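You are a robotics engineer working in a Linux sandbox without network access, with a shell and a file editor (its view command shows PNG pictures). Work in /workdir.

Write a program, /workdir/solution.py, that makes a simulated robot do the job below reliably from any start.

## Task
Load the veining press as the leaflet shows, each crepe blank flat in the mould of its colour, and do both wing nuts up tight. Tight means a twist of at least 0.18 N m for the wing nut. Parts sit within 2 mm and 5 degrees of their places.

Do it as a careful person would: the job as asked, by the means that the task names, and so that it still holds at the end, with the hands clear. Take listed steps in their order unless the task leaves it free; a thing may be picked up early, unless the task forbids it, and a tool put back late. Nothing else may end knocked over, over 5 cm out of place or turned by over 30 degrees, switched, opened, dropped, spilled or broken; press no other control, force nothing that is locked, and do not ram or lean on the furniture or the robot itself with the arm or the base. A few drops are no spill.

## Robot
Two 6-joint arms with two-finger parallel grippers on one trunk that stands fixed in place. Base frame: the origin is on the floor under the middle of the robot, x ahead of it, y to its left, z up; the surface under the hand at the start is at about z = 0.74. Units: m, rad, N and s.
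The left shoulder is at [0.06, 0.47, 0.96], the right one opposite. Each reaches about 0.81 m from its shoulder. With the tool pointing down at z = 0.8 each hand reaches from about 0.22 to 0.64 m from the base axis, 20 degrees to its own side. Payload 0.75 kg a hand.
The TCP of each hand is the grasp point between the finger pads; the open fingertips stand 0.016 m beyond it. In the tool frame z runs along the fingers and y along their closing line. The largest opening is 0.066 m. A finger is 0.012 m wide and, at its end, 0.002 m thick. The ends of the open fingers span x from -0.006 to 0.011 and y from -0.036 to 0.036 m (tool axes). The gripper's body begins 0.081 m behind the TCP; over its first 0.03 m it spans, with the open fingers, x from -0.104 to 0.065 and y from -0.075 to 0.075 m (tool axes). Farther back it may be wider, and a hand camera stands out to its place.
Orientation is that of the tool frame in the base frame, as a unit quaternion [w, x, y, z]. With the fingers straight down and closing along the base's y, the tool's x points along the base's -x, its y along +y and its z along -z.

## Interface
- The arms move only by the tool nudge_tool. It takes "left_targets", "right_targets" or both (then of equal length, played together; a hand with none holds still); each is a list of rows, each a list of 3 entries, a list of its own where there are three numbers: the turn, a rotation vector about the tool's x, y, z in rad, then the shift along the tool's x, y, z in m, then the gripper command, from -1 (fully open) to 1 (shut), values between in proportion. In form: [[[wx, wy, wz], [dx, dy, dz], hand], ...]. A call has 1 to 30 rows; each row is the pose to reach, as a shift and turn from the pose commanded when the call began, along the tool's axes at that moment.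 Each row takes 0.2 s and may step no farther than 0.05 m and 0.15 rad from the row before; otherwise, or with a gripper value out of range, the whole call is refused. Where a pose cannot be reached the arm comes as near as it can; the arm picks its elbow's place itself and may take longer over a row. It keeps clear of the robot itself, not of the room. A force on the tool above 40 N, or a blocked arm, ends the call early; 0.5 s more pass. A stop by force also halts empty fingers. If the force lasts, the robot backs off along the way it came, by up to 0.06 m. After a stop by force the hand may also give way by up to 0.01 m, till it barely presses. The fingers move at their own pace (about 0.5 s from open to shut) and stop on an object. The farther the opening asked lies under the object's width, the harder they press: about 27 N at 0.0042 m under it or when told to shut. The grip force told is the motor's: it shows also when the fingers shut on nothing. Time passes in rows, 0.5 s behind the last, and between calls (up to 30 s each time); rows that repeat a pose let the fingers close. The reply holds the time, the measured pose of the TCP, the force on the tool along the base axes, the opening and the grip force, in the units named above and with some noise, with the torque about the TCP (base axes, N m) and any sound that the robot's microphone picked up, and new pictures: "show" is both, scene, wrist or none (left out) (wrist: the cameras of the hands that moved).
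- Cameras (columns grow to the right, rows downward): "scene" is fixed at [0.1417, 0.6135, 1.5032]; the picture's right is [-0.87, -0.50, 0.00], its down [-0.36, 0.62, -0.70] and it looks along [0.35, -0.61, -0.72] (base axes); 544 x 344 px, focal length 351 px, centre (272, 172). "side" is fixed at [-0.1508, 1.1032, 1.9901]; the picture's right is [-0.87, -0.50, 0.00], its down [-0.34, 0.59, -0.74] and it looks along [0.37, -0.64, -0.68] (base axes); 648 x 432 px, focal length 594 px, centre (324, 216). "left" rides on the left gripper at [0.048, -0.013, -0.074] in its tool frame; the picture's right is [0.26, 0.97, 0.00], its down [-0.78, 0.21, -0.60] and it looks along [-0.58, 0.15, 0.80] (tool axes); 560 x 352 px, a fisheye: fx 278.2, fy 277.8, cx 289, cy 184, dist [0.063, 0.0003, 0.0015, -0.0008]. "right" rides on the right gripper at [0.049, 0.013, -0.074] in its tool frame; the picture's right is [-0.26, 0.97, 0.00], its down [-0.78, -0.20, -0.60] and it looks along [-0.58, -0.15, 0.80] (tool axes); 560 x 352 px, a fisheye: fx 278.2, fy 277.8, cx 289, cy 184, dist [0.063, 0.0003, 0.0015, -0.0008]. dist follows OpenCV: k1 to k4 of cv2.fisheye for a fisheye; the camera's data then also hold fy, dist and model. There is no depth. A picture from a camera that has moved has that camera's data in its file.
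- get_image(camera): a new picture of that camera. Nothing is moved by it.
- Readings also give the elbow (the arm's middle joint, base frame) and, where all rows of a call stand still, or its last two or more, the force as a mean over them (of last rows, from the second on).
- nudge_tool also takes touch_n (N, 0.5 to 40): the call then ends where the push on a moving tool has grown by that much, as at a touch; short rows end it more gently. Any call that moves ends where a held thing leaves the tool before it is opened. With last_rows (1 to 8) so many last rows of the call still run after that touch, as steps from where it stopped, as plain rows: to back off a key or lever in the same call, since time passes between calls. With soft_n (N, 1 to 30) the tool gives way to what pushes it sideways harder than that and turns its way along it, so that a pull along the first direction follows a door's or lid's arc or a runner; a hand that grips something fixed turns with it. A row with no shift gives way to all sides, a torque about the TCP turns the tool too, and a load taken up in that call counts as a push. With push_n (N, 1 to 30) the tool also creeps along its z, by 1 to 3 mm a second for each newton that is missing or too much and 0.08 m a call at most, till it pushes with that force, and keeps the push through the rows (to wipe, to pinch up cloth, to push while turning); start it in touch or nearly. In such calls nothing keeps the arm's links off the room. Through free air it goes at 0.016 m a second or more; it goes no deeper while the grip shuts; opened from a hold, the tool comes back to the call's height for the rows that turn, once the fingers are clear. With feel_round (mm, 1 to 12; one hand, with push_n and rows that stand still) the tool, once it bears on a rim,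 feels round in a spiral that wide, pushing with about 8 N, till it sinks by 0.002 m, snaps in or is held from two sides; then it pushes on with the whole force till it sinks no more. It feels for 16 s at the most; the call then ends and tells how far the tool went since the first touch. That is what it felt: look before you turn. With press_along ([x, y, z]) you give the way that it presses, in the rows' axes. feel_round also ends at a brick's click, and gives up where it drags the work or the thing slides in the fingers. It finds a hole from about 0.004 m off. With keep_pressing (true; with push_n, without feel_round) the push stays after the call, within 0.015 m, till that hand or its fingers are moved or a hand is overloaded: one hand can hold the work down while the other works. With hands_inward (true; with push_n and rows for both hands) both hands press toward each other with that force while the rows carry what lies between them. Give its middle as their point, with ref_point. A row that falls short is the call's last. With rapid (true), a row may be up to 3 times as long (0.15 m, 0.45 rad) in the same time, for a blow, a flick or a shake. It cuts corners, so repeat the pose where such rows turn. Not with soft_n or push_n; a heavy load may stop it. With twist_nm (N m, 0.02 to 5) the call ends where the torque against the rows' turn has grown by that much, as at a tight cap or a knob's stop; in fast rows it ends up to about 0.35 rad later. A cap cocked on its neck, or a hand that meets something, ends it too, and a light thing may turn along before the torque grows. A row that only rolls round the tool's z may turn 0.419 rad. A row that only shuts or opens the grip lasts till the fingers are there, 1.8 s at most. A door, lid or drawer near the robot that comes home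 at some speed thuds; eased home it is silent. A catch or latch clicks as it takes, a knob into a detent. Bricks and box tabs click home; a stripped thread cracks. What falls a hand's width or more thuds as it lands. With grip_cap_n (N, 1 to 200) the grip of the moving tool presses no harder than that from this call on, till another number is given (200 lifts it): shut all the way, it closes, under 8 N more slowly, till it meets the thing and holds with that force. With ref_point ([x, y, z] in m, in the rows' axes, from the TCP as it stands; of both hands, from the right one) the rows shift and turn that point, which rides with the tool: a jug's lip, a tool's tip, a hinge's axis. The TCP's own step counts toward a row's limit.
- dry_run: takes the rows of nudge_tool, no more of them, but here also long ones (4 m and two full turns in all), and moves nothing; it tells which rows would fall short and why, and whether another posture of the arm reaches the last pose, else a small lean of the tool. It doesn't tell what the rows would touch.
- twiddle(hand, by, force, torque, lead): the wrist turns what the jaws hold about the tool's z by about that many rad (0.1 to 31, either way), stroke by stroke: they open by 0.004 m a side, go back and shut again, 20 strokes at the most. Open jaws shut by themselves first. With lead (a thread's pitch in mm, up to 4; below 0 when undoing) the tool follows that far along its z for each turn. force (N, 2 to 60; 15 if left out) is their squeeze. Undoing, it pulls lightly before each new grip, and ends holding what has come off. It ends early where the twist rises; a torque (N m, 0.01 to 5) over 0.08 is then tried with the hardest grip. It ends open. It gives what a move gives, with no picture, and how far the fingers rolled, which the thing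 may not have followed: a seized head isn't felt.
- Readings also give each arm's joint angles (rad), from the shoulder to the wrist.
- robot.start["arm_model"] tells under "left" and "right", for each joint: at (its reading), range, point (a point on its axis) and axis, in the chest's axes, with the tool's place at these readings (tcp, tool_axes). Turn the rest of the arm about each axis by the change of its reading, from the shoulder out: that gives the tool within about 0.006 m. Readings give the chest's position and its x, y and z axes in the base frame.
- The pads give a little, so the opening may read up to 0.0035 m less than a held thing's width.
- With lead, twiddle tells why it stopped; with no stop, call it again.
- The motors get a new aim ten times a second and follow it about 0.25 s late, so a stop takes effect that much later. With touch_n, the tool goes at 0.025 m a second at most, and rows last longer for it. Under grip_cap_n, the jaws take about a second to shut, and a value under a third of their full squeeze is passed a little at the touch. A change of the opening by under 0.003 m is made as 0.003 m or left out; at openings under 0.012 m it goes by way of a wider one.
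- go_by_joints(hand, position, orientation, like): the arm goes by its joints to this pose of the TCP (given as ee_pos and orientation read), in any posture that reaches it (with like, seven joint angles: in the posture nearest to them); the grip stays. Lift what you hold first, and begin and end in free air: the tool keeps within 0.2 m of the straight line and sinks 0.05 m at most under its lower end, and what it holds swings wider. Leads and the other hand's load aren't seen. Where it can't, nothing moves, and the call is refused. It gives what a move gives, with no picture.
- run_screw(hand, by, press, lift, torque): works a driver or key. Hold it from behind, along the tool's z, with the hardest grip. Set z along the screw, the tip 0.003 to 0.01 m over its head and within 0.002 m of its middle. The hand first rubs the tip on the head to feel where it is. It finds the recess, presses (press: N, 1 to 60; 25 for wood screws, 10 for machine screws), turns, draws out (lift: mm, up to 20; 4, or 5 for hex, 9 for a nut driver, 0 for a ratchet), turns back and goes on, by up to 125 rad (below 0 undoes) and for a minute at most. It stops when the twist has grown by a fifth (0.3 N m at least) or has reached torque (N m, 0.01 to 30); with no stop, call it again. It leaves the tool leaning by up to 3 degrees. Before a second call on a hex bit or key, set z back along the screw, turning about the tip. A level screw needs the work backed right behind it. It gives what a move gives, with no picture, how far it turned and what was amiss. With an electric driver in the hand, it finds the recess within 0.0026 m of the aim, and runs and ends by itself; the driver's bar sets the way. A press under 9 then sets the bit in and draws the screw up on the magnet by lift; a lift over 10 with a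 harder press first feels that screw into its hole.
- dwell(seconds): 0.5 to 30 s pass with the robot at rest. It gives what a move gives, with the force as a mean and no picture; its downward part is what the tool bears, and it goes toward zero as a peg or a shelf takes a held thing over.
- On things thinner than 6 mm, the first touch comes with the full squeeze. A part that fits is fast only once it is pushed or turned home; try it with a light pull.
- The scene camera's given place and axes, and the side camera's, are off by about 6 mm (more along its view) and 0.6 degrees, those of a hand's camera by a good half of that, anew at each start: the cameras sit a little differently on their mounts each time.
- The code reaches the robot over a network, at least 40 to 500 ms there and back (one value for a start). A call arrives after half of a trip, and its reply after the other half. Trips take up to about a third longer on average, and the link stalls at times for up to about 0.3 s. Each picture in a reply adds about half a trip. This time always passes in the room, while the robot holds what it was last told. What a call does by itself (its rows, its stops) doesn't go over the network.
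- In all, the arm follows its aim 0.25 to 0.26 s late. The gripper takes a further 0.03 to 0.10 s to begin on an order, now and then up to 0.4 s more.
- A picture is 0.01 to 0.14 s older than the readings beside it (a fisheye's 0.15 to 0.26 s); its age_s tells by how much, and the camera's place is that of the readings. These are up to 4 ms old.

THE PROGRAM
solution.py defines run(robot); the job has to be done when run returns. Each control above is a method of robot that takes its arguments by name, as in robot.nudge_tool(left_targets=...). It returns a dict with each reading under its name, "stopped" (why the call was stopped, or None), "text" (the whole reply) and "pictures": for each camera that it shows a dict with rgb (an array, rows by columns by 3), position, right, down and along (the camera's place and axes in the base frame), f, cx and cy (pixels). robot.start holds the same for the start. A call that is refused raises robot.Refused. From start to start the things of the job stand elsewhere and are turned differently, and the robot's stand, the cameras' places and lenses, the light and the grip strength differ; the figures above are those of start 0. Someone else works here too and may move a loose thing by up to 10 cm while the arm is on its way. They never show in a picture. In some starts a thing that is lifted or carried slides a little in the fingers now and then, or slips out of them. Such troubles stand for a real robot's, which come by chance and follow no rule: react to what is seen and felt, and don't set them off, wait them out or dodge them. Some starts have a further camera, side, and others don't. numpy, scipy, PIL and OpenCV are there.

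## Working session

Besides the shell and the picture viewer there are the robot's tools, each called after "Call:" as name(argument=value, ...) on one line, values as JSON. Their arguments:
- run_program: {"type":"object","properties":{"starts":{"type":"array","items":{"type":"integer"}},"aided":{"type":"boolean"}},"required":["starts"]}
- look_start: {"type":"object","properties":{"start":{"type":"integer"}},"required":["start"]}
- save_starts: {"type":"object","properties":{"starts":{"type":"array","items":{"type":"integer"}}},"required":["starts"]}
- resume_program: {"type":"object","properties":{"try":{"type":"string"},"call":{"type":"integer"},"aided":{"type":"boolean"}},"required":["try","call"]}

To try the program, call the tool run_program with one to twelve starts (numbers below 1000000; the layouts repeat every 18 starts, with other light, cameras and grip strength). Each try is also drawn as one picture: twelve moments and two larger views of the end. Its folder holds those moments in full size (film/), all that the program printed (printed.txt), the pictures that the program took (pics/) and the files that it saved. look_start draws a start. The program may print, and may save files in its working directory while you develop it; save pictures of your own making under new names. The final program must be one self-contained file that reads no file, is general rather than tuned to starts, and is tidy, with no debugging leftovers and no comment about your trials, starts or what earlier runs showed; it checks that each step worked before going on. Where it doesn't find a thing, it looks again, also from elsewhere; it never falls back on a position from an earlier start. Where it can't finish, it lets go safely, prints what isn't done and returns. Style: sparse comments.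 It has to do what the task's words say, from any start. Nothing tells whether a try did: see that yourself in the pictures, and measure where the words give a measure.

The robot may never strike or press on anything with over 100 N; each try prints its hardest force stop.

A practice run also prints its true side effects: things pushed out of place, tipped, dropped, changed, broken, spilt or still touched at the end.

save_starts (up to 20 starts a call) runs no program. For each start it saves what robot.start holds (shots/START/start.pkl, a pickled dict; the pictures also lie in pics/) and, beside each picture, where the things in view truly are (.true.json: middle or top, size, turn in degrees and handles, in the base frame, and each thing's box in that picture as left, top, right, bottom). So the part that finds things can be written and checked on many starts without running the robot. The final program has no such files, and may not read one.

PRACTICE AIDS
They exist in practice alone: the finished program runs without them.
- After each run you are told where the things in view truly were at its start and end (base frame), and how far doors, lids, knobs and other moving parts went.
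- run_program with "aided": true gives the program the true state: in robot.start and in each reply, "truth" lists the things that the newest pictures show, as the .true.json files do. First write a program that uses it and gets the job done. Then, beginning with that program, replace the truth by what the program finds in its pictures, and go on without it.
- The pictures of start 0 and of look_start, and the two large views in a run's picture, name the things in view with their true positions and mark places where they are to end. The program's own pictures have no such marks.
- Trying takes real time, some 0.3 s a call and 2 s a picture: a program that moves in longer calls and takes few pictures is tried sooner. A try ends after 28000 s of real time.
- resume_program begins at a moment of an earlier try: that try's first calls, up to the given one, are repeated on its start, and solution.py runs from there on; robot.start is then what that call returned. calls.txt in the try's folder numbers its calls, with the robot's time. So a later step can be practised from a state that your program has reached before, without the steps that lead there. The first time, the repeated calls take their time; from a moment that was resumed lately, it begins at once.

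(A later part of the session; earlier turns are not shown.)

```bash
cd /workdir && cat src/p5* src/p7*
```

```text
# ---------------------------------------------------------------- getting about

def hand_points(opening):
    """Points on the outside of the hand, in the tool frame."""
    points = [(x, side * (opening / 2 + y), FINGERTIP - back)
              for back in np.r_[0:0.03:0.005, 0.03:0.1:0.012] for side in (1, -1)
              for x in np.linspace(-0.006 - 0.1 * back, 0.006 + 0.2 * back, 3) for y in (0, 0.002 + 0.41 * back)]
    body = np.mgrid[-0.104:0.065:13j, -0.075:0.075:11j, -0.081:-0.081:1j].reshape(3, -1).T
    sides = [rim(rectangle(0.169, 0.15) - [0.0195, 0], z, 0.025)[:, :3] for z in (-0.11, -0.14)]
    camera = [(0.048 + 0.78 * up, y, -0.074 + 0.6 * up)
              for up in (-0.016, 0, 0.016) for y in np.linspace(-0.03, 0.03, 7)]
    return np.vstack([points, body, camera, *sides])


def bearing(arm, point):
    return np.arctan2(*(point - arm.shoulder)[1::-1])


def block(pose, length, width, height):
    return inverse(pose), np.array([length / 2, width / 2, height])


def block_of(shape, pose):
    level = flat(*pose[:3, 3], yaw_of(pose))
    points = apply(inverse(level) @ pose, shape.hull)
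    low, high = points.min(0), points.max(0)
    return block(level @ frame((low + high) * [0.5, 0.5, 0]), *(high - low)[:2], high[2])


# The robot's own stand and shoulders, and the room's sides.
FIXTURES = ([block(flat(0, 0, TABLE, 0), 0.37, 2.0, 0.105)]
            + [block(flat(0.06, y, TABLE, 0), 0.2, 0.2, 0.3) for y in (0.47, -0.47)]
            + [block(flat(0.5, y, TABLE, 0), 1.0, 0.2, 1.0) for y in (0.78, -0.78)])
TABLE_EDGE = 0.16
CLUTTER = [block(flat(0.6, y, TABLE, 0), 0.36, 0.3, 0.075) for y in (0.62, -0.62)]
RACK_SIDE, BOARD_SIDE, MIDDLE = np.array([[0.53, 0.3, TABLE + 0.026], [0.58, -0.28, TABLE], [0.55, 0.0, TABLE]])
SURVEY_SPOTS = np.array([[0.55, 0.3], [0.58, 0.05], [0.35, 0.0], [0.33, 0.3], [0.55, 0.48]])
LEAFLET_FOOT, LEAFLET_NORMAL = np.array([0.74, 0, TABLE]), unit(np.array([-0.81, 0, 0.58]))


def distances(points, blocks):
    """For each point, how far it is from the nearest block; less than zero inside one."""
    frames, sizes = map(np.array, zip(*blocks))
    local = points @ frames[:, :3, :3].transpose(0, 2, 1) + frames[:, None, :3, 3]
    local[..., :2] = abs(local[..., :2])
    beyond = local - sizes[:, None]
    return (np.linalg.norm(np.maximum(beyond, 0), axis=2) + np.minimum(beyond.max(2), 0)).min(0)


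def clearance(points, blocks):
    """The least distance from some blocks, the leaflet and the table."""
    return np.min([points[:, 2] - TABLE, (points - LEAFLET_FOOT) @ LEAFLET_NORMAL, distances(points, blocks)])


class Bench:
    """The two arms and what is known about the things on the table."""

    def __init__(self, robot):
        self.arms = self.left, self.right = Arm(robot, "left"), Arm(robot, "right")
        self.parked = set()
        self.press = self.board = self.rack = None
        self.loose = {}
        self.stack, self.top, self.bare, self.washered = BASE, None, [0, 1], []
        self.random = np.random.default_rng(0)

    def blocks(self, without=None):
        blocks = list(FIXTURES)
        if self.press is not None and without is not PRESS:
            blocks += [block(self.press, 0.2, 0.09, BASE), block(self.press, 0.176, 0.052, self.stack)]
            for k, stud in enumerate(STUDS):
                size = (0.012, 0.012, STUD_HEIGHT) if k in self.bare else (0.04, 0.04, 0.109)
                blocks.append(block(self.press @ frame(stud), *size))
        if self.board is not None and without is not BOARD:
            blocks.append(block(self.board, BOARD.length, BOARD.width, BOARD.height))
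            blocks += [block(self.board @ frame((x, y, 0)), *size) for x, y, *size in BOARD_FITTINGS]
        if self.rack is not None:
            blocks += [block(self.rack @ frame((x, y, 0)), *size) for x, y, *size in RACK_PARTS]
        return blocks + [block_of(shape, pose) for shape, pose in self.loose.items() if shape is not without]

    def floors(self, point):
        """The heights of the surfaces about under a point."""
        under = [(into, size) for into, size in self.blocks() if np.all(abs(apply(into, point)[:2]) < size[:2] + 0.015)]
        return {TABLE} | {round(size[2] - into[2, 3], 4) for into, size in under if size[:2].min() > 0.022}

    def outside(self, arm):
        points = hand_points(max(arm.opening, arm.width))
        return points if arm.held is None else np.vstack([points, apply(arm.held[1], arm.held[0].hull)])

    def other(self, arm):
        return self.left if arm is self.right else self.right

    def take_turn(self, arm):
        """Gets the other arm out of the way."""
        if self.other(arm) not in self.parked:
            self.park(self.other(arm))
        self.parked.discard(arm)

    def park(self, arm):
        self.move(arm, frame((0.33, 0.41 * arm.sign, 1.0), pointing(0)))
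        self.parked.add(arm)

    def travel(self, arm, pose):
        self.take_turn(arm)
        self.move(arm, pose)

    def move(self, arm, pose):
        """Goes to a pose, no higher over things than needed."""
        points, blocks, start = self.outside(arm), self.blocks(), arm.target
        margin = min(0.02, *(clearance(apply(end, points), blocks) - 0.002 for end in (start, pose)))
        for height in min(start[2, 3], pose[2, 3]) + np.arange(0, 0.26, 0.02):
            first, second = (self.raised(arm, end, height) for end in (start, pose))
            across = list(np.linspace(arm.joints(first), arm.joints(second), 25))
            if all(clearance(apply(arm.placed(q), points), blocks) > margin for q in across):
                break
        if not arm.run_through(arm.between(start, first) + across + arm.between(second, pose)):
            arm.resync()
            raise Trouble(f"the {arm.side} arm was stopped on its way")

    @staticmethod
    def raised(arm, pose, height):
        pose = shifted(pose, max(height - pose[2, 3], 0) * Z)
        wrist = pose[:3, 3] - HAND * pose[:3, 2] - apply(arm.mount(arm.errors), arm.shoulder)
        spare = np.sqrt(max(STRETCH ** 2 - wrist[2] ** 2, 0)) / np.hypot(*wrist[:2])
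        return shifted(pose, min(spare - 1, 0) * wrist * [1, 1, 0])

    # ------------------------------------------------------------ looking

    def viewpoints(self, arm, points, ranges, lean=0.3, count=60):
        """Random poses from which the hand camera has the points in sight, the best first."""
        if arm.view is None:
            self.snap(arm)
        middle, blocks, outside = points.mean(0), CLUTTER + self.blocks(), self.outside(arm)
        camera, found = arm.seat @ twist(arm.errors[CAMERA]), []
        for _ in range(40 * count):
            yaw, pitch, slope, ahead, aside = self.random.uniform(-1, 1, 5)
            axes = pointing(bearing(arm, middle) + 2.2 * yaw, lean * pitch, lean * slope)
            wide = 0.25 if arm.held is None else 0.9
            sight = unit(np.array([-0.35 - 0.35 * ahead, wide * aside + 0.08 * arm.sign, 1]))
            pose = frame(middle - axes @ (camera[:3, 3] + self.random.uniform(*ranges) * sight), axes)
            if not arm.reaches(pose, 0.04) or arm.held is not None and (pose @ arm.held[1])[0, 3] < TABLE_EDGE + 0.12:
                continue
            share = np.mean(sample(arm.view.clear, arm.view.pixels(apply(inverse(pose @ camera), points))) > 0.99)
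            hand = apply(pose, outside)
            if share > 0.6 and hand[:, 2].min() > TABLE + 0.055 and clearance(hand, blocks) > 0.02:
                lines = points[::len(points) // 12 + 1] + np.arange(0.008, 0.05, 0.008)[:, None, None] * -(axes @ sight)
                hidden = distances(lines.reshape(-1, 3), blocks[:len(blocks) - len(self.loose)]) < 0
                found.append((share - hidden.reshape(len(lines), -1).any(0).mean(), pose))
                if len(found) == count:
                    break
        return sorted(found, key=lambda item: -item[0])

    def peer(self, arm, pose):
        self.travel(arm, pose)
        return self.snap(arm)

    @staticmethod
    def snap(arm, closely=False):
        """Takes a picture, and from it how a held thing sits in the fingers."""
        view = arm.look()
        if arm.held is not None:
            shape, seat = arm.held
            pose = held_pose(shape, view, seat) if arm.opening > arm.pinched - 0.004 else None
            if pose is not None:
                arm.held = shape, inverse(view.hand()) @ pose
            elif closely or arm.opening < arm.pinched - 0.004:
                raise Trouble(f"the {shape.name} is not in the fingers as it was")
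            for part in shape.lumps:
                view.paint(apply(view.hand() @ arm.held[1], part), 0)
        return view

    def views_of(self, arm, points, ranges, count=2):
        """Pictures of some points from different sides, with little travel."""
        middle, views = points.mean(0), []
        for lean, farther in ((0.3, 0), (0.6, 0), (0.9, 0), (0.6, 0.04), (0.9, 0.1)):
            options = self.viewpoints(arm, points, (ranges[0], ranges[1] + farther), lean)
            if len(options) > 15:
                break
        if not options:
            raise NotFound(f"the {arm.side} camera can't get a view")
        for _ in range(count):
            def merit(option):
                share, pose = option
                sight = unit((pose @ arm.seat)[:3, 3] - middle)
                apart_by = min([np.linalg.norm(sight - unit(v.place()[:3, 3] - middle)) for v in views] + [0.7])
                return 2 * share + 1.5 * apart_by + 0.5 * sight[2] - 0.1 * abs(arm.joints(pose) - arm.goal).max()
            views.append(self.peer(arm, max(options, key=merit)[1]))
        return views

    def close_views(self, arm, shape, pose, count=2):
        size = max(shape.length, shape.width)
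        return self.views_of(arm, apply(pose, shape.rims[::5, :3]), (0.12 + 0.3 * size, 0.15 + 0.6 * size), count)

    def nut_views(self, arm, middle):
        return self.views_of(arm, middle + np.c_[circle(0.02, count=11), np.full(11, -0.004)], (0.12, 0.17), 3)

    def measure(self, arm, shape, pose, spread=FREE):
        """The pose of a thing, from near by; None if it isn't about there."""
        with contextlib.suppress(NotFound):
            if shape in NUTS:
                return self.measure_nut(arm, apply(pose, NUT.middle))
            views = self.close_views(arm, shape, pose)
            found = pose_in(shape, views, pose, spread)
            if spread is FREE and merit_of(shape, found, views) < 0.8:
                return self.measure_leaning(arm, shape, pose, views, found)
            return found
        return None

    def measure_nut(self, arm, middle):
        views = self.nut_views(arm, middle)
        poses = (nut_pose(views, spot, self.floors(spot)) for spot in patches_near(NUT, views, middle, 0.035) + [middle])
        return next((pose for pose in poses if pose is not None), None)

    def measure_leaning(self, arm, shape, rough, views, found):
        """Looks again at a flat thing that does not seem to lie flat. Returns the pose found unless another is better."""
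        middle, radius = apply(rough, shape.middle), 0.05 + 0.3 * shape.length
        spots = [spot for view in views for spot in patches_near(shape, [view], middle, radius)]
        if not spots:
            return found
        views = views + self.close_views(arm, shape, shifted(rough, spots[0] - middle), 3)
        views = [view for view in views if patches_near(shape, [view], middle, radius)]
        best = max(merit_of(shape, found, views) + 0.02, 0.65), found
        for spot in patches_near(shape, views, middle, radius)[:2] if len(views) > 1 else []:
            merit, pose = leaning_pose(shape, views, spot)
            if merit > best[0]:
                best = merit, like(pose, rough, shape)
        return best[1]

    def survey(self, arm, near):
        """Yields pictures of a place, then of all the table that the arm can see."""
        for x, y in 2 * [near[:2]] + 2 * list(SURVEY_SPOTS * [1, arm.sign]):
            patch = np.c_[circle(0.1, count=12) + [x, y], np.full(12, BOARD_TOP)]
            with contextlib.suppress(NotFound):
                yield from self.views_of(arm, patch, (0.27, 0.36), 1)

    def sightings(self, shape, view, height, spread):
        """Yields rough poses of what may be a thing in a picture from farther off."""
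        heights = [height]
        if spread is FREE:
            heights = [TABLE + 0.009] + [z for z in (height, TABLE + self.stack) if z > TABLE + 0.021]
        x, y, _ = apply(view.place(), (0, -0.05, 0.27))
        for z in heights:
            poses = [] if shape in NUTS else detect(shape, view, np.array([x, y, z]), 0.25, spread)
            if spread is FREE and shape.colour not in COMMON and not poses:
                poses = [frame(spot - shape.middle) for spot in patches(shape, [view], z + shape.middle[2])]
            yield from (pose for pose in poses if z != TABLE + self.stack or apart(pose, self.press)[0] < 0.13)

    def mistaken(self, shape, pose, reach=0.015):
        """Whether a pose is off the work area, or that of the thing's twin."""
        others = [p for s, p in self.loose.items() if s.name == shape.name and s is not shape]
        if shape in WASHERS + NUTS:
            taken = self.washered if shape in WASHERS else {0, 1} - set(self.bare)
            others += [self.press @ frame(STUDS[k] + self.stack * Z) for k in taken]
        x, y, _ = pose[:3, 3]
        return not (TABLE_EDGE < x < 0.76 and abs(y) < 0.6) or any(apart(pose, other)[0] < reach for other in others)

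    def find(self, arm, shape, last, spread=FREE):
        """Looks for a thing about its last pose, then farther and farther away, and measures it."""
        tried = []
        for view in self.survey(arm, last[:3, 3]):
            for guess in self.sightings(shape, view, last[2, 3], spread):
                if not self.mistaken(shape, guess, 0.025) and sum(apart(guess, other)[0] < 0.02 for other in tried) < 2:
                    tried.append(guess)
                    pose = self.measure(arm, shape, like(guess, last, shape), spread)
                    if pose is not None and not self.mistaken(shape, pose):
                        return pose
        raise NotFound(f"the {shape.name} was not found")

    def locate(self, arm, shape):
        """Measures a loose thing. If it isn't where it was, this arm looks for it, then the other one."""
        last = self.loose.get(shape, frame(RACK_SIDE if arm is self.left else BOARD_SIDE))
        for seeker in (arm, self.other(arm)):
            with contextlib.suppress(NotFound):
                pose = self.measure(seeker, shape, last) if shape in self.loose else None
                if pose is None or self.mistaken(shape, pose):
                    pose = self.find(seeker, shape, last)
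                self.loose[shape] = pose
                return pose
        raise NotFound(f"the {shape.name} was not found")

    def calibrate(self, arm, shapes, near, count=11):
        """Views things that lie level at a known height from many postures. Returns their poses."""
        for view in self.survey(arm, near):
            things = [(shape, flat(*poses[0][:2, 3], near[2], yaw_of(poses[0]))) for shape in shapes
                      for poses in [detect(shape, view, near, 0.25, FREE)] if poses]
            if len(things) < len(shapes):
                continue
            points = np.vstack([apply(pose, shape.rims[::7, :3]) for shape, pose in things])
            size = np.linalg.norm(points - points.mean(0), axis=1).max()
            options = [pose for _, pose in self.viewpoints(arm, points, (0.08 + size, 0.19 + size), 0.5, 120)[:80]]
            if len(options) < count:
                continue
            joints = np.array([arm.joints(pose) for pose in options]) * [1, 1, 1, 1, 1, 0.5]
            chosen = [0]
            while len(chosen) < count:
                chosen.append(np.argmax(np.linalg.norm(joints[:, None] - joints[chosen], axis=2).min(1)))
            views = [self.peer(arm, options[k]) for k in sorted(chosen, key=lambda k: joints[k, 5])]
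            poses = calibrate(arm, views, things)
            if poses is not None:
                return poses
        raise Trouble(f"the {arm.side} camera could not be calibrated")


# ---------------------------------------------------------------- standing the nuts up and doing them up

# Pairs of points by which a nut can be pinched: across its hub, and the hub's two faces.
HUB, ENDS = np.array([[[0, -HUB_RADIUS, 0.007], [0, HUB_RADIUS, 0.007]], [[0, 0, 0], [0, 0, HUB_HEIGHT]]])
HUB_SEATS = [grasp_seat(yaw, 0, 0, (0, 0, 0.003)) for yaw in (0, np.pi)]
PITCHES = np.arange(-0.7, 0.95, 0.1)
NUT_GAP, TURNING_GAP, MOST_LEAN = 0.027, 0.052, 1.1
THREAD_PITCH, WASHER, STROKE_END = 0.00125, 0.003, 2.7
TIGHT, TIGHT_ENOUGH = 0.35, 0.25


def nut_grips(pose):
    """Grips for moving a nut as it lies, each with its risk."""
    floor, wings = apply(pose, NUT.hull)[:, 2].min(), pose[:3, 0]
    errors = (0, 0.15, -0.15, 0.3, -0.3, 0.45, -0.45)
    for (pair, depth), side in itertools.product(((HUB, 0.004), (ENDS, 0)), (1, -1)):
        start, end = apply(pose, pair)
        line = side * unit(end - start)
        for skew, slant, pitch in itertools.product(errors[:5], errors, PITCHES if abs(line[2]) < 0.72 else []):
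            axes = pointing(np.arctan2(-line[0], line[1]) + skew, pitch, np.arcsin(line[2]) + slant)
            tip = (start + end) / 2 + axes @ [0.004 * (wings @ axes[:, 0]) * (wings @ axes[:, 2]), 0, depth]
            tip -= max(floor + abs(axes[2, :2]) @ [0.006, NUT_GAP / 2] - tip[2], 0) / abs(axes[2, 2]) * axes[:, 2]
            shallow = depth - (tip - (start + end) / 2) @ axes[:, 2]
            risk = 3 * abs(skew) + 2 * abs(slant) + 0.5 * abs(pitch) + abs(wings @ axes[:, 2]) + abs(line[2])
            if shallow < 0.005:
                yield risk + 200 * shallow, (inverse(backed(frame(tip, axes), FINGERTIP)) @ pose, NUT_GAP, pair)


def rough_grips(pose):
    """Grips about a nut's middle from any side, each with its risk. The nut may turn as the fingers shut."""
    hull, middle = apply(pose, NUT.hull), apply(pose, NUT.middle)
    for yaw, pitch in itertools.product(np.arange(32) * np.pi / 16, PITCHES):
        axes = pointing(yaw, pitch)
        width = 2 * abs((hull - middle) @ axes[:, 1]).max()
        tip = middle + (hull[:, 2].min() + 0.006 * abs(axes[2, 0]) - middle[2]) / axes[2, 2] * axes[:, 2]
        yield 40 * width + 0.3 * abs(pitch), (inverse(backed(frame(tip, axes), FINGERTIP)) @ pose, width + 0.008, None)


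def squared(seat, pair):
    """A nut's seat once the pads lie flat on it."""
    start, end = apply(seat, pair)
    line, middle = unit(end - start) * np.sign((end - start)[1]), (start + end) / 2
    return shifted(turned(seat, np.cross(line, Y), middle), -middle[1] * Y)


class Fastening(Handling):
    """The wing nuts."""

    idle_torque = 0.1

    def setting_down(self, arm, nut, seat, opening):
        """The tool's pose that stands a held nut on the pressure plate, or leaves it tipped as little as can be."""
        blocks, options = self.blocks(nut), []
        lean = np.arccos(-seat[2, 2])
        for extra, x, yaw in itertools.product((0, 0.1, 0.2, 0.6, 1.0), (0, 0.012, -0.012), np.arange(32) * np.pi / 16):
            goal = self.press @ flat(x, 0, self.stack, yaw)
            tool, tipped = goal @ inverse(seat), min(max(lean - MOST_LEAN, 0) + extra, lean + 0.2)
            tool = turned(tool, tipped * unit(np.cross(tool[:3, 2], -Z) + 1e-9), goal[:3, 3])
            lowest = min(apply(tool @ seat, NUT.hull)[:, 2].min(), apply(tool, fingertips(arm.opening))[:, 2].min())
            tool = shifted(tool, (goal[2, 3] - lowest) * Z)
            if self.feasible(arm, tool, opening, blocks):
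                q, body = arm.joints(tool), apply(tool, [p for p in hand_points(opening) if p[2] < -0.02])
                ease = min(q[4], 0.9) - 0.2 * abs(q[5]) + 50 * min(clearance(body, blocks), 0.02)
                options.append((10 * extra + 20 * abs(x) - ease, tool))
        if not options:
            raise Trouble("a wing nut can't be set down as it is held")
        return cheapest_first(options)[0]

    def put_aside(self, arm):
        """A nut is stood on the pressure plate: only so high up can the hand lean far enough."""
        nut = arm.held[0]
        if nut not in NUTS:
            return super().put_aside(arm)
        self.locate_top(arm)
        opening = arm.opening + 0.008
        tool = self.setting_down(arm, nut, arm.held[1], opening)
        self.travel(arm, shifted(tool, 0.02 * Z))
        arm.line(shifted(tool, 0.005 * Z))
        arm.settle(shifted(tool, 0.005 * Z), 0.0015, tries=3, height=1)
        arm.line(shifted(tool, -0.002 * Z), 0.003)
        self.loose[nut] = flat(*apply(arm.pose, arm.held[1][:3, 3])[:2], TABLE + self.stack, 0)
        self.release(arm, opening)

    def shift_nut(self, arm, nut):
        """Takes a nut as it lies, if need be with the other arm, and puts it on the pressure plate."""
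        pose, blocks = self.loose[nut], self.blocks(nut)
        for taker, grips in itertools.product((arm, self.other(arm)), (nut_grips, rough_grips)):
            options = [(risk + self.random.uniform(0, 0.1), grip) for risk, grip in grips(pose)]
            for seat, opening, pair in cheapest_first(options):
                if self.feasible(taker, pose @ inverse(seat), opening, blocks):
                    pose = pose if taker is arm else like(self.locate(taker, nut), pose, nut)
                    self.pick(taker, nut, pose, seat, opening, 12, 0.012)
                    if pair is not None and taker.opening < np.linalg.norm(pair[1] - pair[0]):
                        taker.held = nut, squared(taker.held[1], pair)
                    self.put_aside(taker)
                    return
        if not self.free(nut):
            raise Trouble("a wing nut can't be reached as it lies")

    def stand_nut(self, arm, nut):
        """Gets a nut upright to where it can be taken from straight above. Returns its pose and the grip."""
        for _ in range(6):
            pose = self.locate(arm, nut)
            level = flat(*pose[:3, 3], yaw_of(pose))
            seats = sorted(HUB_SEATS, key=lambda seat: abs(arm.joints(level @ inverse(seat))[5]))
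            seat = self.choose_seat(arm, nut, level, seats, NUT_GAP) if tilt_of(pose) < 0.12 else None
            if seat is not None:
                return level, seat
            self.shift_nut(arm, nut)
        raise Trouble("a wing nut would not stand")

    def start_nut(self, arm, stud):
        """Sets a nut on a stud and gives it its first turn."""
        nut = NUTS[stud]
        self.draw_near()
        self.pick(arm, nut, *self.stand_nut(arm, nut), NUT_GAP, 200)
        places = [flat(*STUDS[stud, :2], self.stack + WASHER, yaw) for yaw in np.arange(0, 2 * np.pi, 0.1)]
        place = min(places, key=lambda place: abs(arm.joints(self.press @ place @ inverse(arm.held[1]))[5] + 2.6))
        self.thread(arm, place, 0.008)
        if arm.held[1][2, 2] > -np.cos(0.12):
            raise Trouble("a wing nut has tipped in the fingers")
        arm.push(7)
        arm.roll(STROKE_END - arm.goal[5], 0.2)
        arm.push(0)
        self.bare.remove(stud)
        self.release(arm, TURNING_GAP)

    def nut_on_stud(self, arm, stud):
        """The pose of the nut on a stud. If there is none, the stud counts as bare again."""
        for attempt in range(3):
            if attempt:
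                self.locate_top(arm)
            rough = self.press @ frame(STUDS[stud] + (self.stack + WASHER + 0.003) * Z)
            pose = upright_nut(self.nut_views(arm, apply(rough, NUT.middle)), rough)
            if pose is not None and -0.006 < pose[2, 3] - rough[2, 3] < 0.012:
                self.press = shifted(self.press, (pose - rough)[:3, 3] * [1, 1, 0])
                return pose
        self.bare.append(stud)
        self.loose[NUTS[stud]] = flat(*rough[:2, 3], TABLE, 0)
        raise Trouble("a wing nut is not on its stud")

    @staticmethod
    def turning_grasp(arm, pose):
        """The grip on an upright nut's hub that leaves the most room to turn clockwise."""
        grasps = [grasp for seat in HUB_SEATS for grasp in [pose @ inverse(seat)] if arm.reaches(grasp, 0.02)]
        if not grasps:
            raise Trouble("a stud is out of reach")
        return min(grasps, key=lambda grasp: arm.joints(grasp)[5])

    def reach_round(self, arm, pose):
        """Lowers the open fingers about a nut on its stud."""
        grasp = self.turning_grasp(arm, pose)
        self.take_turn(arm)
        arm.grip(TURNING_GAP)
        self.travel(arm, shifted(grasp, 0.03 * Z))
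        arm.line(shifted(grasp, 0.001 * Z))

    def take_hold(self, arm, pose, force):
        """Centres the open fingers on the nut between them, grips it and presses. Returns its pose."""
        now = nut_near(self.snap(arm), pose)
        if now is None:
            raise Trouble("a wing nut is not between the fingers")
        grasp = min((now @ inverse(seat) for seat in HUB_SEATS), key=lambda grasp: apart(grasp, arm.pose)[1])
        arm.settle(grasp, 0.0007, tries=4)
        arm.grip(0)
        if abs(arm.opening - 0.015) > 0.003:
            raise Trouble("the fingers missed the hub of a wing nut")
        arm.push(force)
        self.press = shifted(self.press, (now - pose)[:3, 3] * [1, 1, 0])
        return now

    def run_down(self, arm, pose):
        """Turns a nut stroke by stroke. Returns whether it has met resistance."""
        self.reach_round(arm, pose)
        for _ in range(16):
            pose = self.take_hold(arm, pose, 7)
            angle = STROKE_END - arm.goal[5]
            free = arm.roll(angle, 0.2, twist_nm=0.15)
            if free:
                self.idle_torque = (self.idle_torque + np.clip(arm.torque, 0, 0.2)) / 2
            else:
                arm.aim = arm.q.copy()
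            arm.push(0)
            arm.grip(TURNING_GAP)
            if not free:
                break
            pose = pose @ flat(0, 0, -THREAD_PITCH * angle / (2 * np.pi), -angle)
            pose[2, 3] = max(pose[2, 3], TABLE + self.stack + WASHER)
            arm.roll(-np.pi)
        arm.line(shifted(arm.pose, 0.035 * Z))
        arm.resync()
        arm.grip(WIDEST)
        return not free

    def tighten(self, arm, pose):
        """Turns a seated nut on in small steps. Returns whether it is tight."""
        self.reach_round(arm, pose)
        self.take_hold(arm, pose, 13)
        most = 0
        for _ in range(16):
            arm.roll(0.07)
            most = max(most, arm.torque - self.idle_torque)
            if most > TIGHT:
                break
        arm.push(0)
        self.release(arm, TURNING_GAP)
        return most > TIGHT_ENOUGH

    def do_up(self, arm, stud, seated=False):
        for _ in range(6):
            pose = self.nut_on_stud(arm, stud)
            if not seated or pose[2, 3] > TABLE + self.stack + WASHER + 0.0025:
                seated = self.run_down(arm, pose)
            elif self.tighten(arm, pose):
                return
            else:
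                seated = False
        raise Trouble("a wing nut would not go tight")
```

```bash
cd /workdir && ls -t tmp | head -20; ls -t runs | head; cat dev/e43.py dev/drops.py dev/full.py dev/setup.py; cat dev/dbg.py | head -150
```

```text
t_flat.py
flat.pkl
mk_flat.py
a.png
src_v1
final_v1.py
mem.txt
src_before_tidy
s33.py
s12.py
ed.py
a2.py
offs.py
a1.png
sol_dev.py
a1.py
o.png
hold.pkl
mkhold.py
outline_petal.npy
073_start25
072_start25
072_start19
072_start18
072_start26
072_start30
072_start31
072_start29
072_start20
071_start33

@guarded
def run(robot):
    J=restore(robot,STATE)
    J.loose[PETAL_BLANK]=flat(0.42,-0.12,TABLE,1.4)
    J.persist(J.lay_blank,PETAL_BLANK)

# fault injection: open the fingers in mid-move while carrying
DROPS=dict(count={},left=None,rng=None,chance=0.75,most=2,only=None)
_call=Arm.call
def _dc(self,moves,aim,**options):
    if DROPS['rng'] is None: DROPS['rng']=np.random.default_rng(int(abs(self.robot.start['right_ee_pos'][0])*1e4)+DROPS.get('seed',0))
    rng=DROPS['rng']
    if self.held is None: DROPS['left']=None
    elif self.width==0 and not self.pressing:
        name=key(self.held[0])
        if DROPS['left'] is None:
            go=DROPS['count'].get(name,0)<DROPS['most'] and rng.random()<DROPS['chance'] and (DROPS['only'] is None or DROPS['only'] in name)
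            DROPS['left']=int(rng.integers(*DROPS.get('rows',(3,30)))) if go else 10**9
        if len(moves)>3:
            if DROPS['left']<len(moves):
                k=DROPS['left'];DROPS['left']=10**9;DROPS['count'][name]=DROPS['count'].get(name,0)+1
                wide=float(np.clip(1-2*(self.opening+0.008)/WIDEST,-1,1))
                mv=list(moves[:k+3]);mv+=[mv[-1]]*min(2,30-len(mv))
                rows=[[[float(v) for v in s],[float(v) for v in t],wide if k<=i<k+3 else 1.0] for i,(s,t) in enumerate(mv)]
                self.read(self.robot.nudge_tool(**{self.side+'_targets':rows}))
                self.goal,self.aim=self.q.copy(),self.resting(self.q)
                self.resync()
                self.send([self.aim]*8)
                D('>> DROPPED',name,'row',k,'hand',P6(self.pose),'opening',self.opening)
                if 'truth' in self.robot.start:
                    o=self.robot.get_image(camera='scene');NC[0]+=1
                    D('TRUTH',[(t['name'][:12],[round(v*1e3,1) for v in t['centre']],t.get('yaw'),t.get('tilt')) for t in o.get('truth',[]) if self.held[0].name.split()[0] in t['name']])
                return False
            DROPS['left']-=len(moves)
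    return _call(self,moves,aim,**options)
Arm.call=_dc

run=guarded(run)
for n in('measure_leaning','free','measure','find','nut_on_stud','run_down','put_aside','recover','drag'): trace(Job,n)
0 and trace(Job,'choose_seat',lambda s:'None' if s is None else 'pos %s toolz %s tooly %s'%(inverse(s)[:3,3]*1e3,inverse(s)[:3,2],inverse(s)[:3,1]))
_cal=Bench.calibrate
def _c(self,arm,*a):
    r=_cal(self,arm,*a);D('calibrate',arm.side,[P6(p) for p in r],arm.errors[:6]*1e3,arm.errors[17:20]*1e3);return r
Bench.calibrate=_c
_fit=fit
def fit(shape,pose,views,*a,**k):
    r=_fit(shape,pose,views,*a,**k)
    if VERBOSE[0]: D('   fit',shape.name,len(views),P6(r[0]),'m %.2f s %.2f'%r[1:],'moved',err(r[0],pose))
    return r
VERBOSE=[0]
_cb=calibrate
def calibrate(arm,views,things):
    r=_cb(arm,views,things)
    if r is None: D('   calibrate FAILED')
    return r
def key(s): return s.name+(str(WASHERS.index(s)) if s in WASHERS else str(NUTS.index(s)) if s in NUTS else '')
def save(J,name):
    import copy
    S={k:v for k,v in J.__dict__.items() if k not in('left','right','arms','parked','loose','top','random')}
    S['loose']={key(k):v for k,v in J.loose.items()};S['top']=J.top and J.top.name;S['parked']=[a.side for a in J.parked]
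    for a in(J.left,J.right): S[a.side]={k:v for k,v in a.__dict__.items() if k not in('robot','groups','view','reply','held')}
    _pk.dump(S,open(name+'.pkl','wb'));0
def restore(robot,S):
    J=Job.__new__(Job);J.__dict__.update(S);J.random=np.random.default_rng(1);J.washered={True:[0,1],False:[]}[S['washered']] if isinstance(S['washered'],bool) else S['washered']
    by={key(s):s for s in [*globals().values(),*WASHERS,*NUTS] if isinstance(s,(Shape,Nut))}
    J.loose={by[k]:v for k,v in S['loose'].items() if k in by};J.top=by.get(S['top'])
    for side in('left','right'):
        a=Arm.__new__(Arm);a.__dict__.update(S[side]);a.pinched=a.pressing=0;a.robot=robot;a.groups=[];a.view=a.held=None;a.reply=robot.start;a.read(robot.start);setattr(J,side,a)
    J.arms=J.left,J.right
    J.parked={getattr(J,s) for s in S['parked']}
    for a in J.arms: a.resync()
    J.parked={a for a in J.arms if abs(a.pose[1,3])>0.39 and a.pose[2,3]>0.97}
    return J
_hp=held_pose
def held_pose(shape,view,seat):
    p=_hp(shape,view,seat)
    if p is None: D('   held: LOST');return p
    m=fit(shape,p,[view],IN_HAND,(1.5,))[1];e=err(inverse(view.hand())@p,seat)
    if m<0.6 or abs(e[:3]).max()>0.8 or abs(e).max()>3: D('   held',shape.name,'m %.2f'%m,'moved',e)
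    return p
_pick=Handling.pick
def _p(self,arm,shape,pose,seat,*a):
    g=pose@inverse(seat);D('pick',arm.side,shape.name,'at',P6(pose),'toolz',g[:3,2],'tooly',g[:3,1],'seat',seat[:3,3]*1e3)
    _pick(self,arm,shape,pose,seat,*a);D('   picked open %.1f'%(arm.opening*1e3),'vs plan',err(arm.held[1],seat))
Job.pick=_p
_sd=Job.setting_down
def _s(self,arm,nut,seat,*a):
    t=_sd(self,arm,nut,seat,*a);D('setting_down nut %s toolz %s q %s'%(P6(t@seat),t[:3,2],arm.joints(t)));return t
_psh=Job.plan_shove
def _sh(self,shape):
    r=_psh(self,shape);r and D('plan shove',shape.name,r[0].side,'toolz',r[1][:3,2],'by',r[2]*1e3);return r
Job.plan_shove=_sh
Job.setting_down=_s
#,lambda s:'None' if s is None else 'pos %s toolz %s'%(s[:3,3]*1e3,s[:3,2]))
def truth(arm,name):
    return [([round(v,4) for v in t['centre']],t.get('yaw'),t.get('tilt')) for t in arm.reply.get('truth',[]) if name in t['name']]

_persist=Job.persist
def _ps(self,step,*things):
    def st(*a):
        try: step(*a)
        except Trouble as e: D('!! TROUBLE',e);raise
        except Exception: D('!! ERROR',_tb.format_exc());raise
    name=step.__name__+''.join('_'+getattr(t,'name',str(t)).replace(' ','_') for t in things)
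    r=_persist(self,st,*things);D('==',name,'OK' if r else 'FAILED');
    if 'truth' in self.right.robot.start and step.__name__=='lay_blank': TT(self,things[0].name[:4],'base')
    if 'truth' in self.right.robot.start and step.__name__=='withdraw': TT(self,'')
    save(self,name);return r
Job.persist=_ps
_im=Job.in_mould
def _i(self,arm,shape):
    place,pose,play=_im(self,arm,shape);D('in_mould',P6(place),None if pose is None else err(inverse(place)@like(pose,place,shape),np.eye(4)),'play',play*1e3);return place,pose,play
Job.in_mould=_i
_th=Job.take_hold
def _t(self,arm,pose,force):
    r=_th(self,arm,pose,force);D('   hold',err(r,pose)[[0,1,5]],'z %.1f'%(r[2,3]*1e3),'open %.1f q6 %.2f'%(arm.opening*1e3,arm.q[5]),'hand',((arm.pose@HUB_SEATS[0])[:3,3]-r[:3,3])*1e3,'F',arm.reply['right_contact_force'],'idle %.2f'%self.idle_torque);return r
Job.take_hold=_t
TQ=[];_ro=Arm.roll
def _rr(self,a,*b,**k):
    r=_ro(self,a,*b,**k)
    if 0<a<0.1: TQ.append(self.torque)
    return r
Arm.roll=_rr
def TT(J,*names):
    o=J.right.robot.get_image(camera='scene');NC[0]+=1
    D('TRUTH',[(t['name'][:12],[round(v*1e3,1) for v in t['centre']],t.get('yaw'),t.get('tilt')) for t in o.get('truth',[]) if any(n in t['name'] for n in names)])

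_ti=Job.tighten
def _tt(self,*a):
    TQ.clear();r=_ti(self,*a);D('tighten',r,TQ,'idle %.2f'%self.idle_torque);return r
Job.tighten=_tt
for _n in('locate_press','locate_top'):
    def _w(f,n):
        def g(self,arm):
            p=self.press;f(self,arm);D(n,arm.side,P6(self.press),'moved',err(self.press,p)[[0,1,5]],'strain %.3f'%self.strain(self.press))
        return g
    setattr(Job,_n,_w(getattr(Job,_n),_n))

_hv=Job.hover
def _h(self,arm,goal,*a):
    r=_hv(self,arm,goal,*a);D('   hover miss %.2f'%(r*1e3));return r
Job.hover=_h
trace(Job,'slide_blank')
import pickle as _pk, time as _tm, traceback as _tb
np.set_printoptions(precision=2,suppress=True,linewidth=200)
_F=open('dbg.txt','w');STORE=[];VIEWS=[];_T=[0.0];NC=[0]
def D(*a): print('%4.0f #%d'%(_T[0],NC[0]),*a,file=_F,flush=True)
def err(a,b): return np.r_[(a[:3,3]-b[:3,3])*1e3,np.degrees(rotvec(a@inverse(b)))]
def P6(p): return 'None' if p is None else '(%.1f %.1f %.1f yaw %.1f tilt %.1f roll %.0f)'%(*(p[:3,3]*1e3),np.degrees(yaw_of(p)),np.degrees(tilt_of(p)),np.degrees(np.arcsin(p[2,0])))
def extra(o): return [l for l in o['text'].split('\n') if not l.startswith(('left_','right_','time','chest','left joints','right joints'))]
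def dump(x=None): _pk.dump(dict(store=STORE,views=VIEWS,x=x),open('log.pkl','wb'))
_read=Arm.read
def _r(self,reply):
    _read(self,reply)
    if reply is not self.robot.start: NC[0]+=1
    _T[0]=reply['time']
    if reply['stopped'] or 'out of reach' in reply['text']: D('  STOP',self.side,reply['stopped'] or extra(reply))
    for side,p in (reply.get('pictures') or {}).items():
        if side==self.side: VIEWS.append(dict(n=NC[0],side=side,pic=dict(p,rgb=cv2.imencode('.png',np.asarray(p['rgb'],np.uint8))[1]),errors=self.errors.copy(),seat=getattr(self,'seat',None),tones=self.table_tones,opening=self.opening,q=self.q.copy()))
Arm.read=_r
def trace(cls,name,show=lambda r:P6(r) if isinstance(r,np.ndarray) else str(r)[:60]):
    f=getattr(cls,name)
    def g(self,*a,**k):
        d=' '.join(getattr(x,'name',getattr(x,'side','')) for x in a).strip()
        try: r=f(self,*a,**k)
        except Trouble as e: D(name,d,'TROUBLE',e);raise
        D(name,d,'->',show(r));return r
    setattr(cls,name,g)
def guarded(f):
    def run(robot):
        t=_tm.process_time()
        try: f(robot)
        except Exception: D(_tb.format_exc())
        import resource;D('cpu %.0f'%(_tm.process_time()-t),'MB',resource.getrusage(0).ru_maxrss//1024);dump()
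    return run
_sw=Arm.swivel
def _sww(self,a): D('swivel',self.side,'%.1f deg'%np.degrees(a));return _sw(self,a)
Arm.swivel=_sww
```

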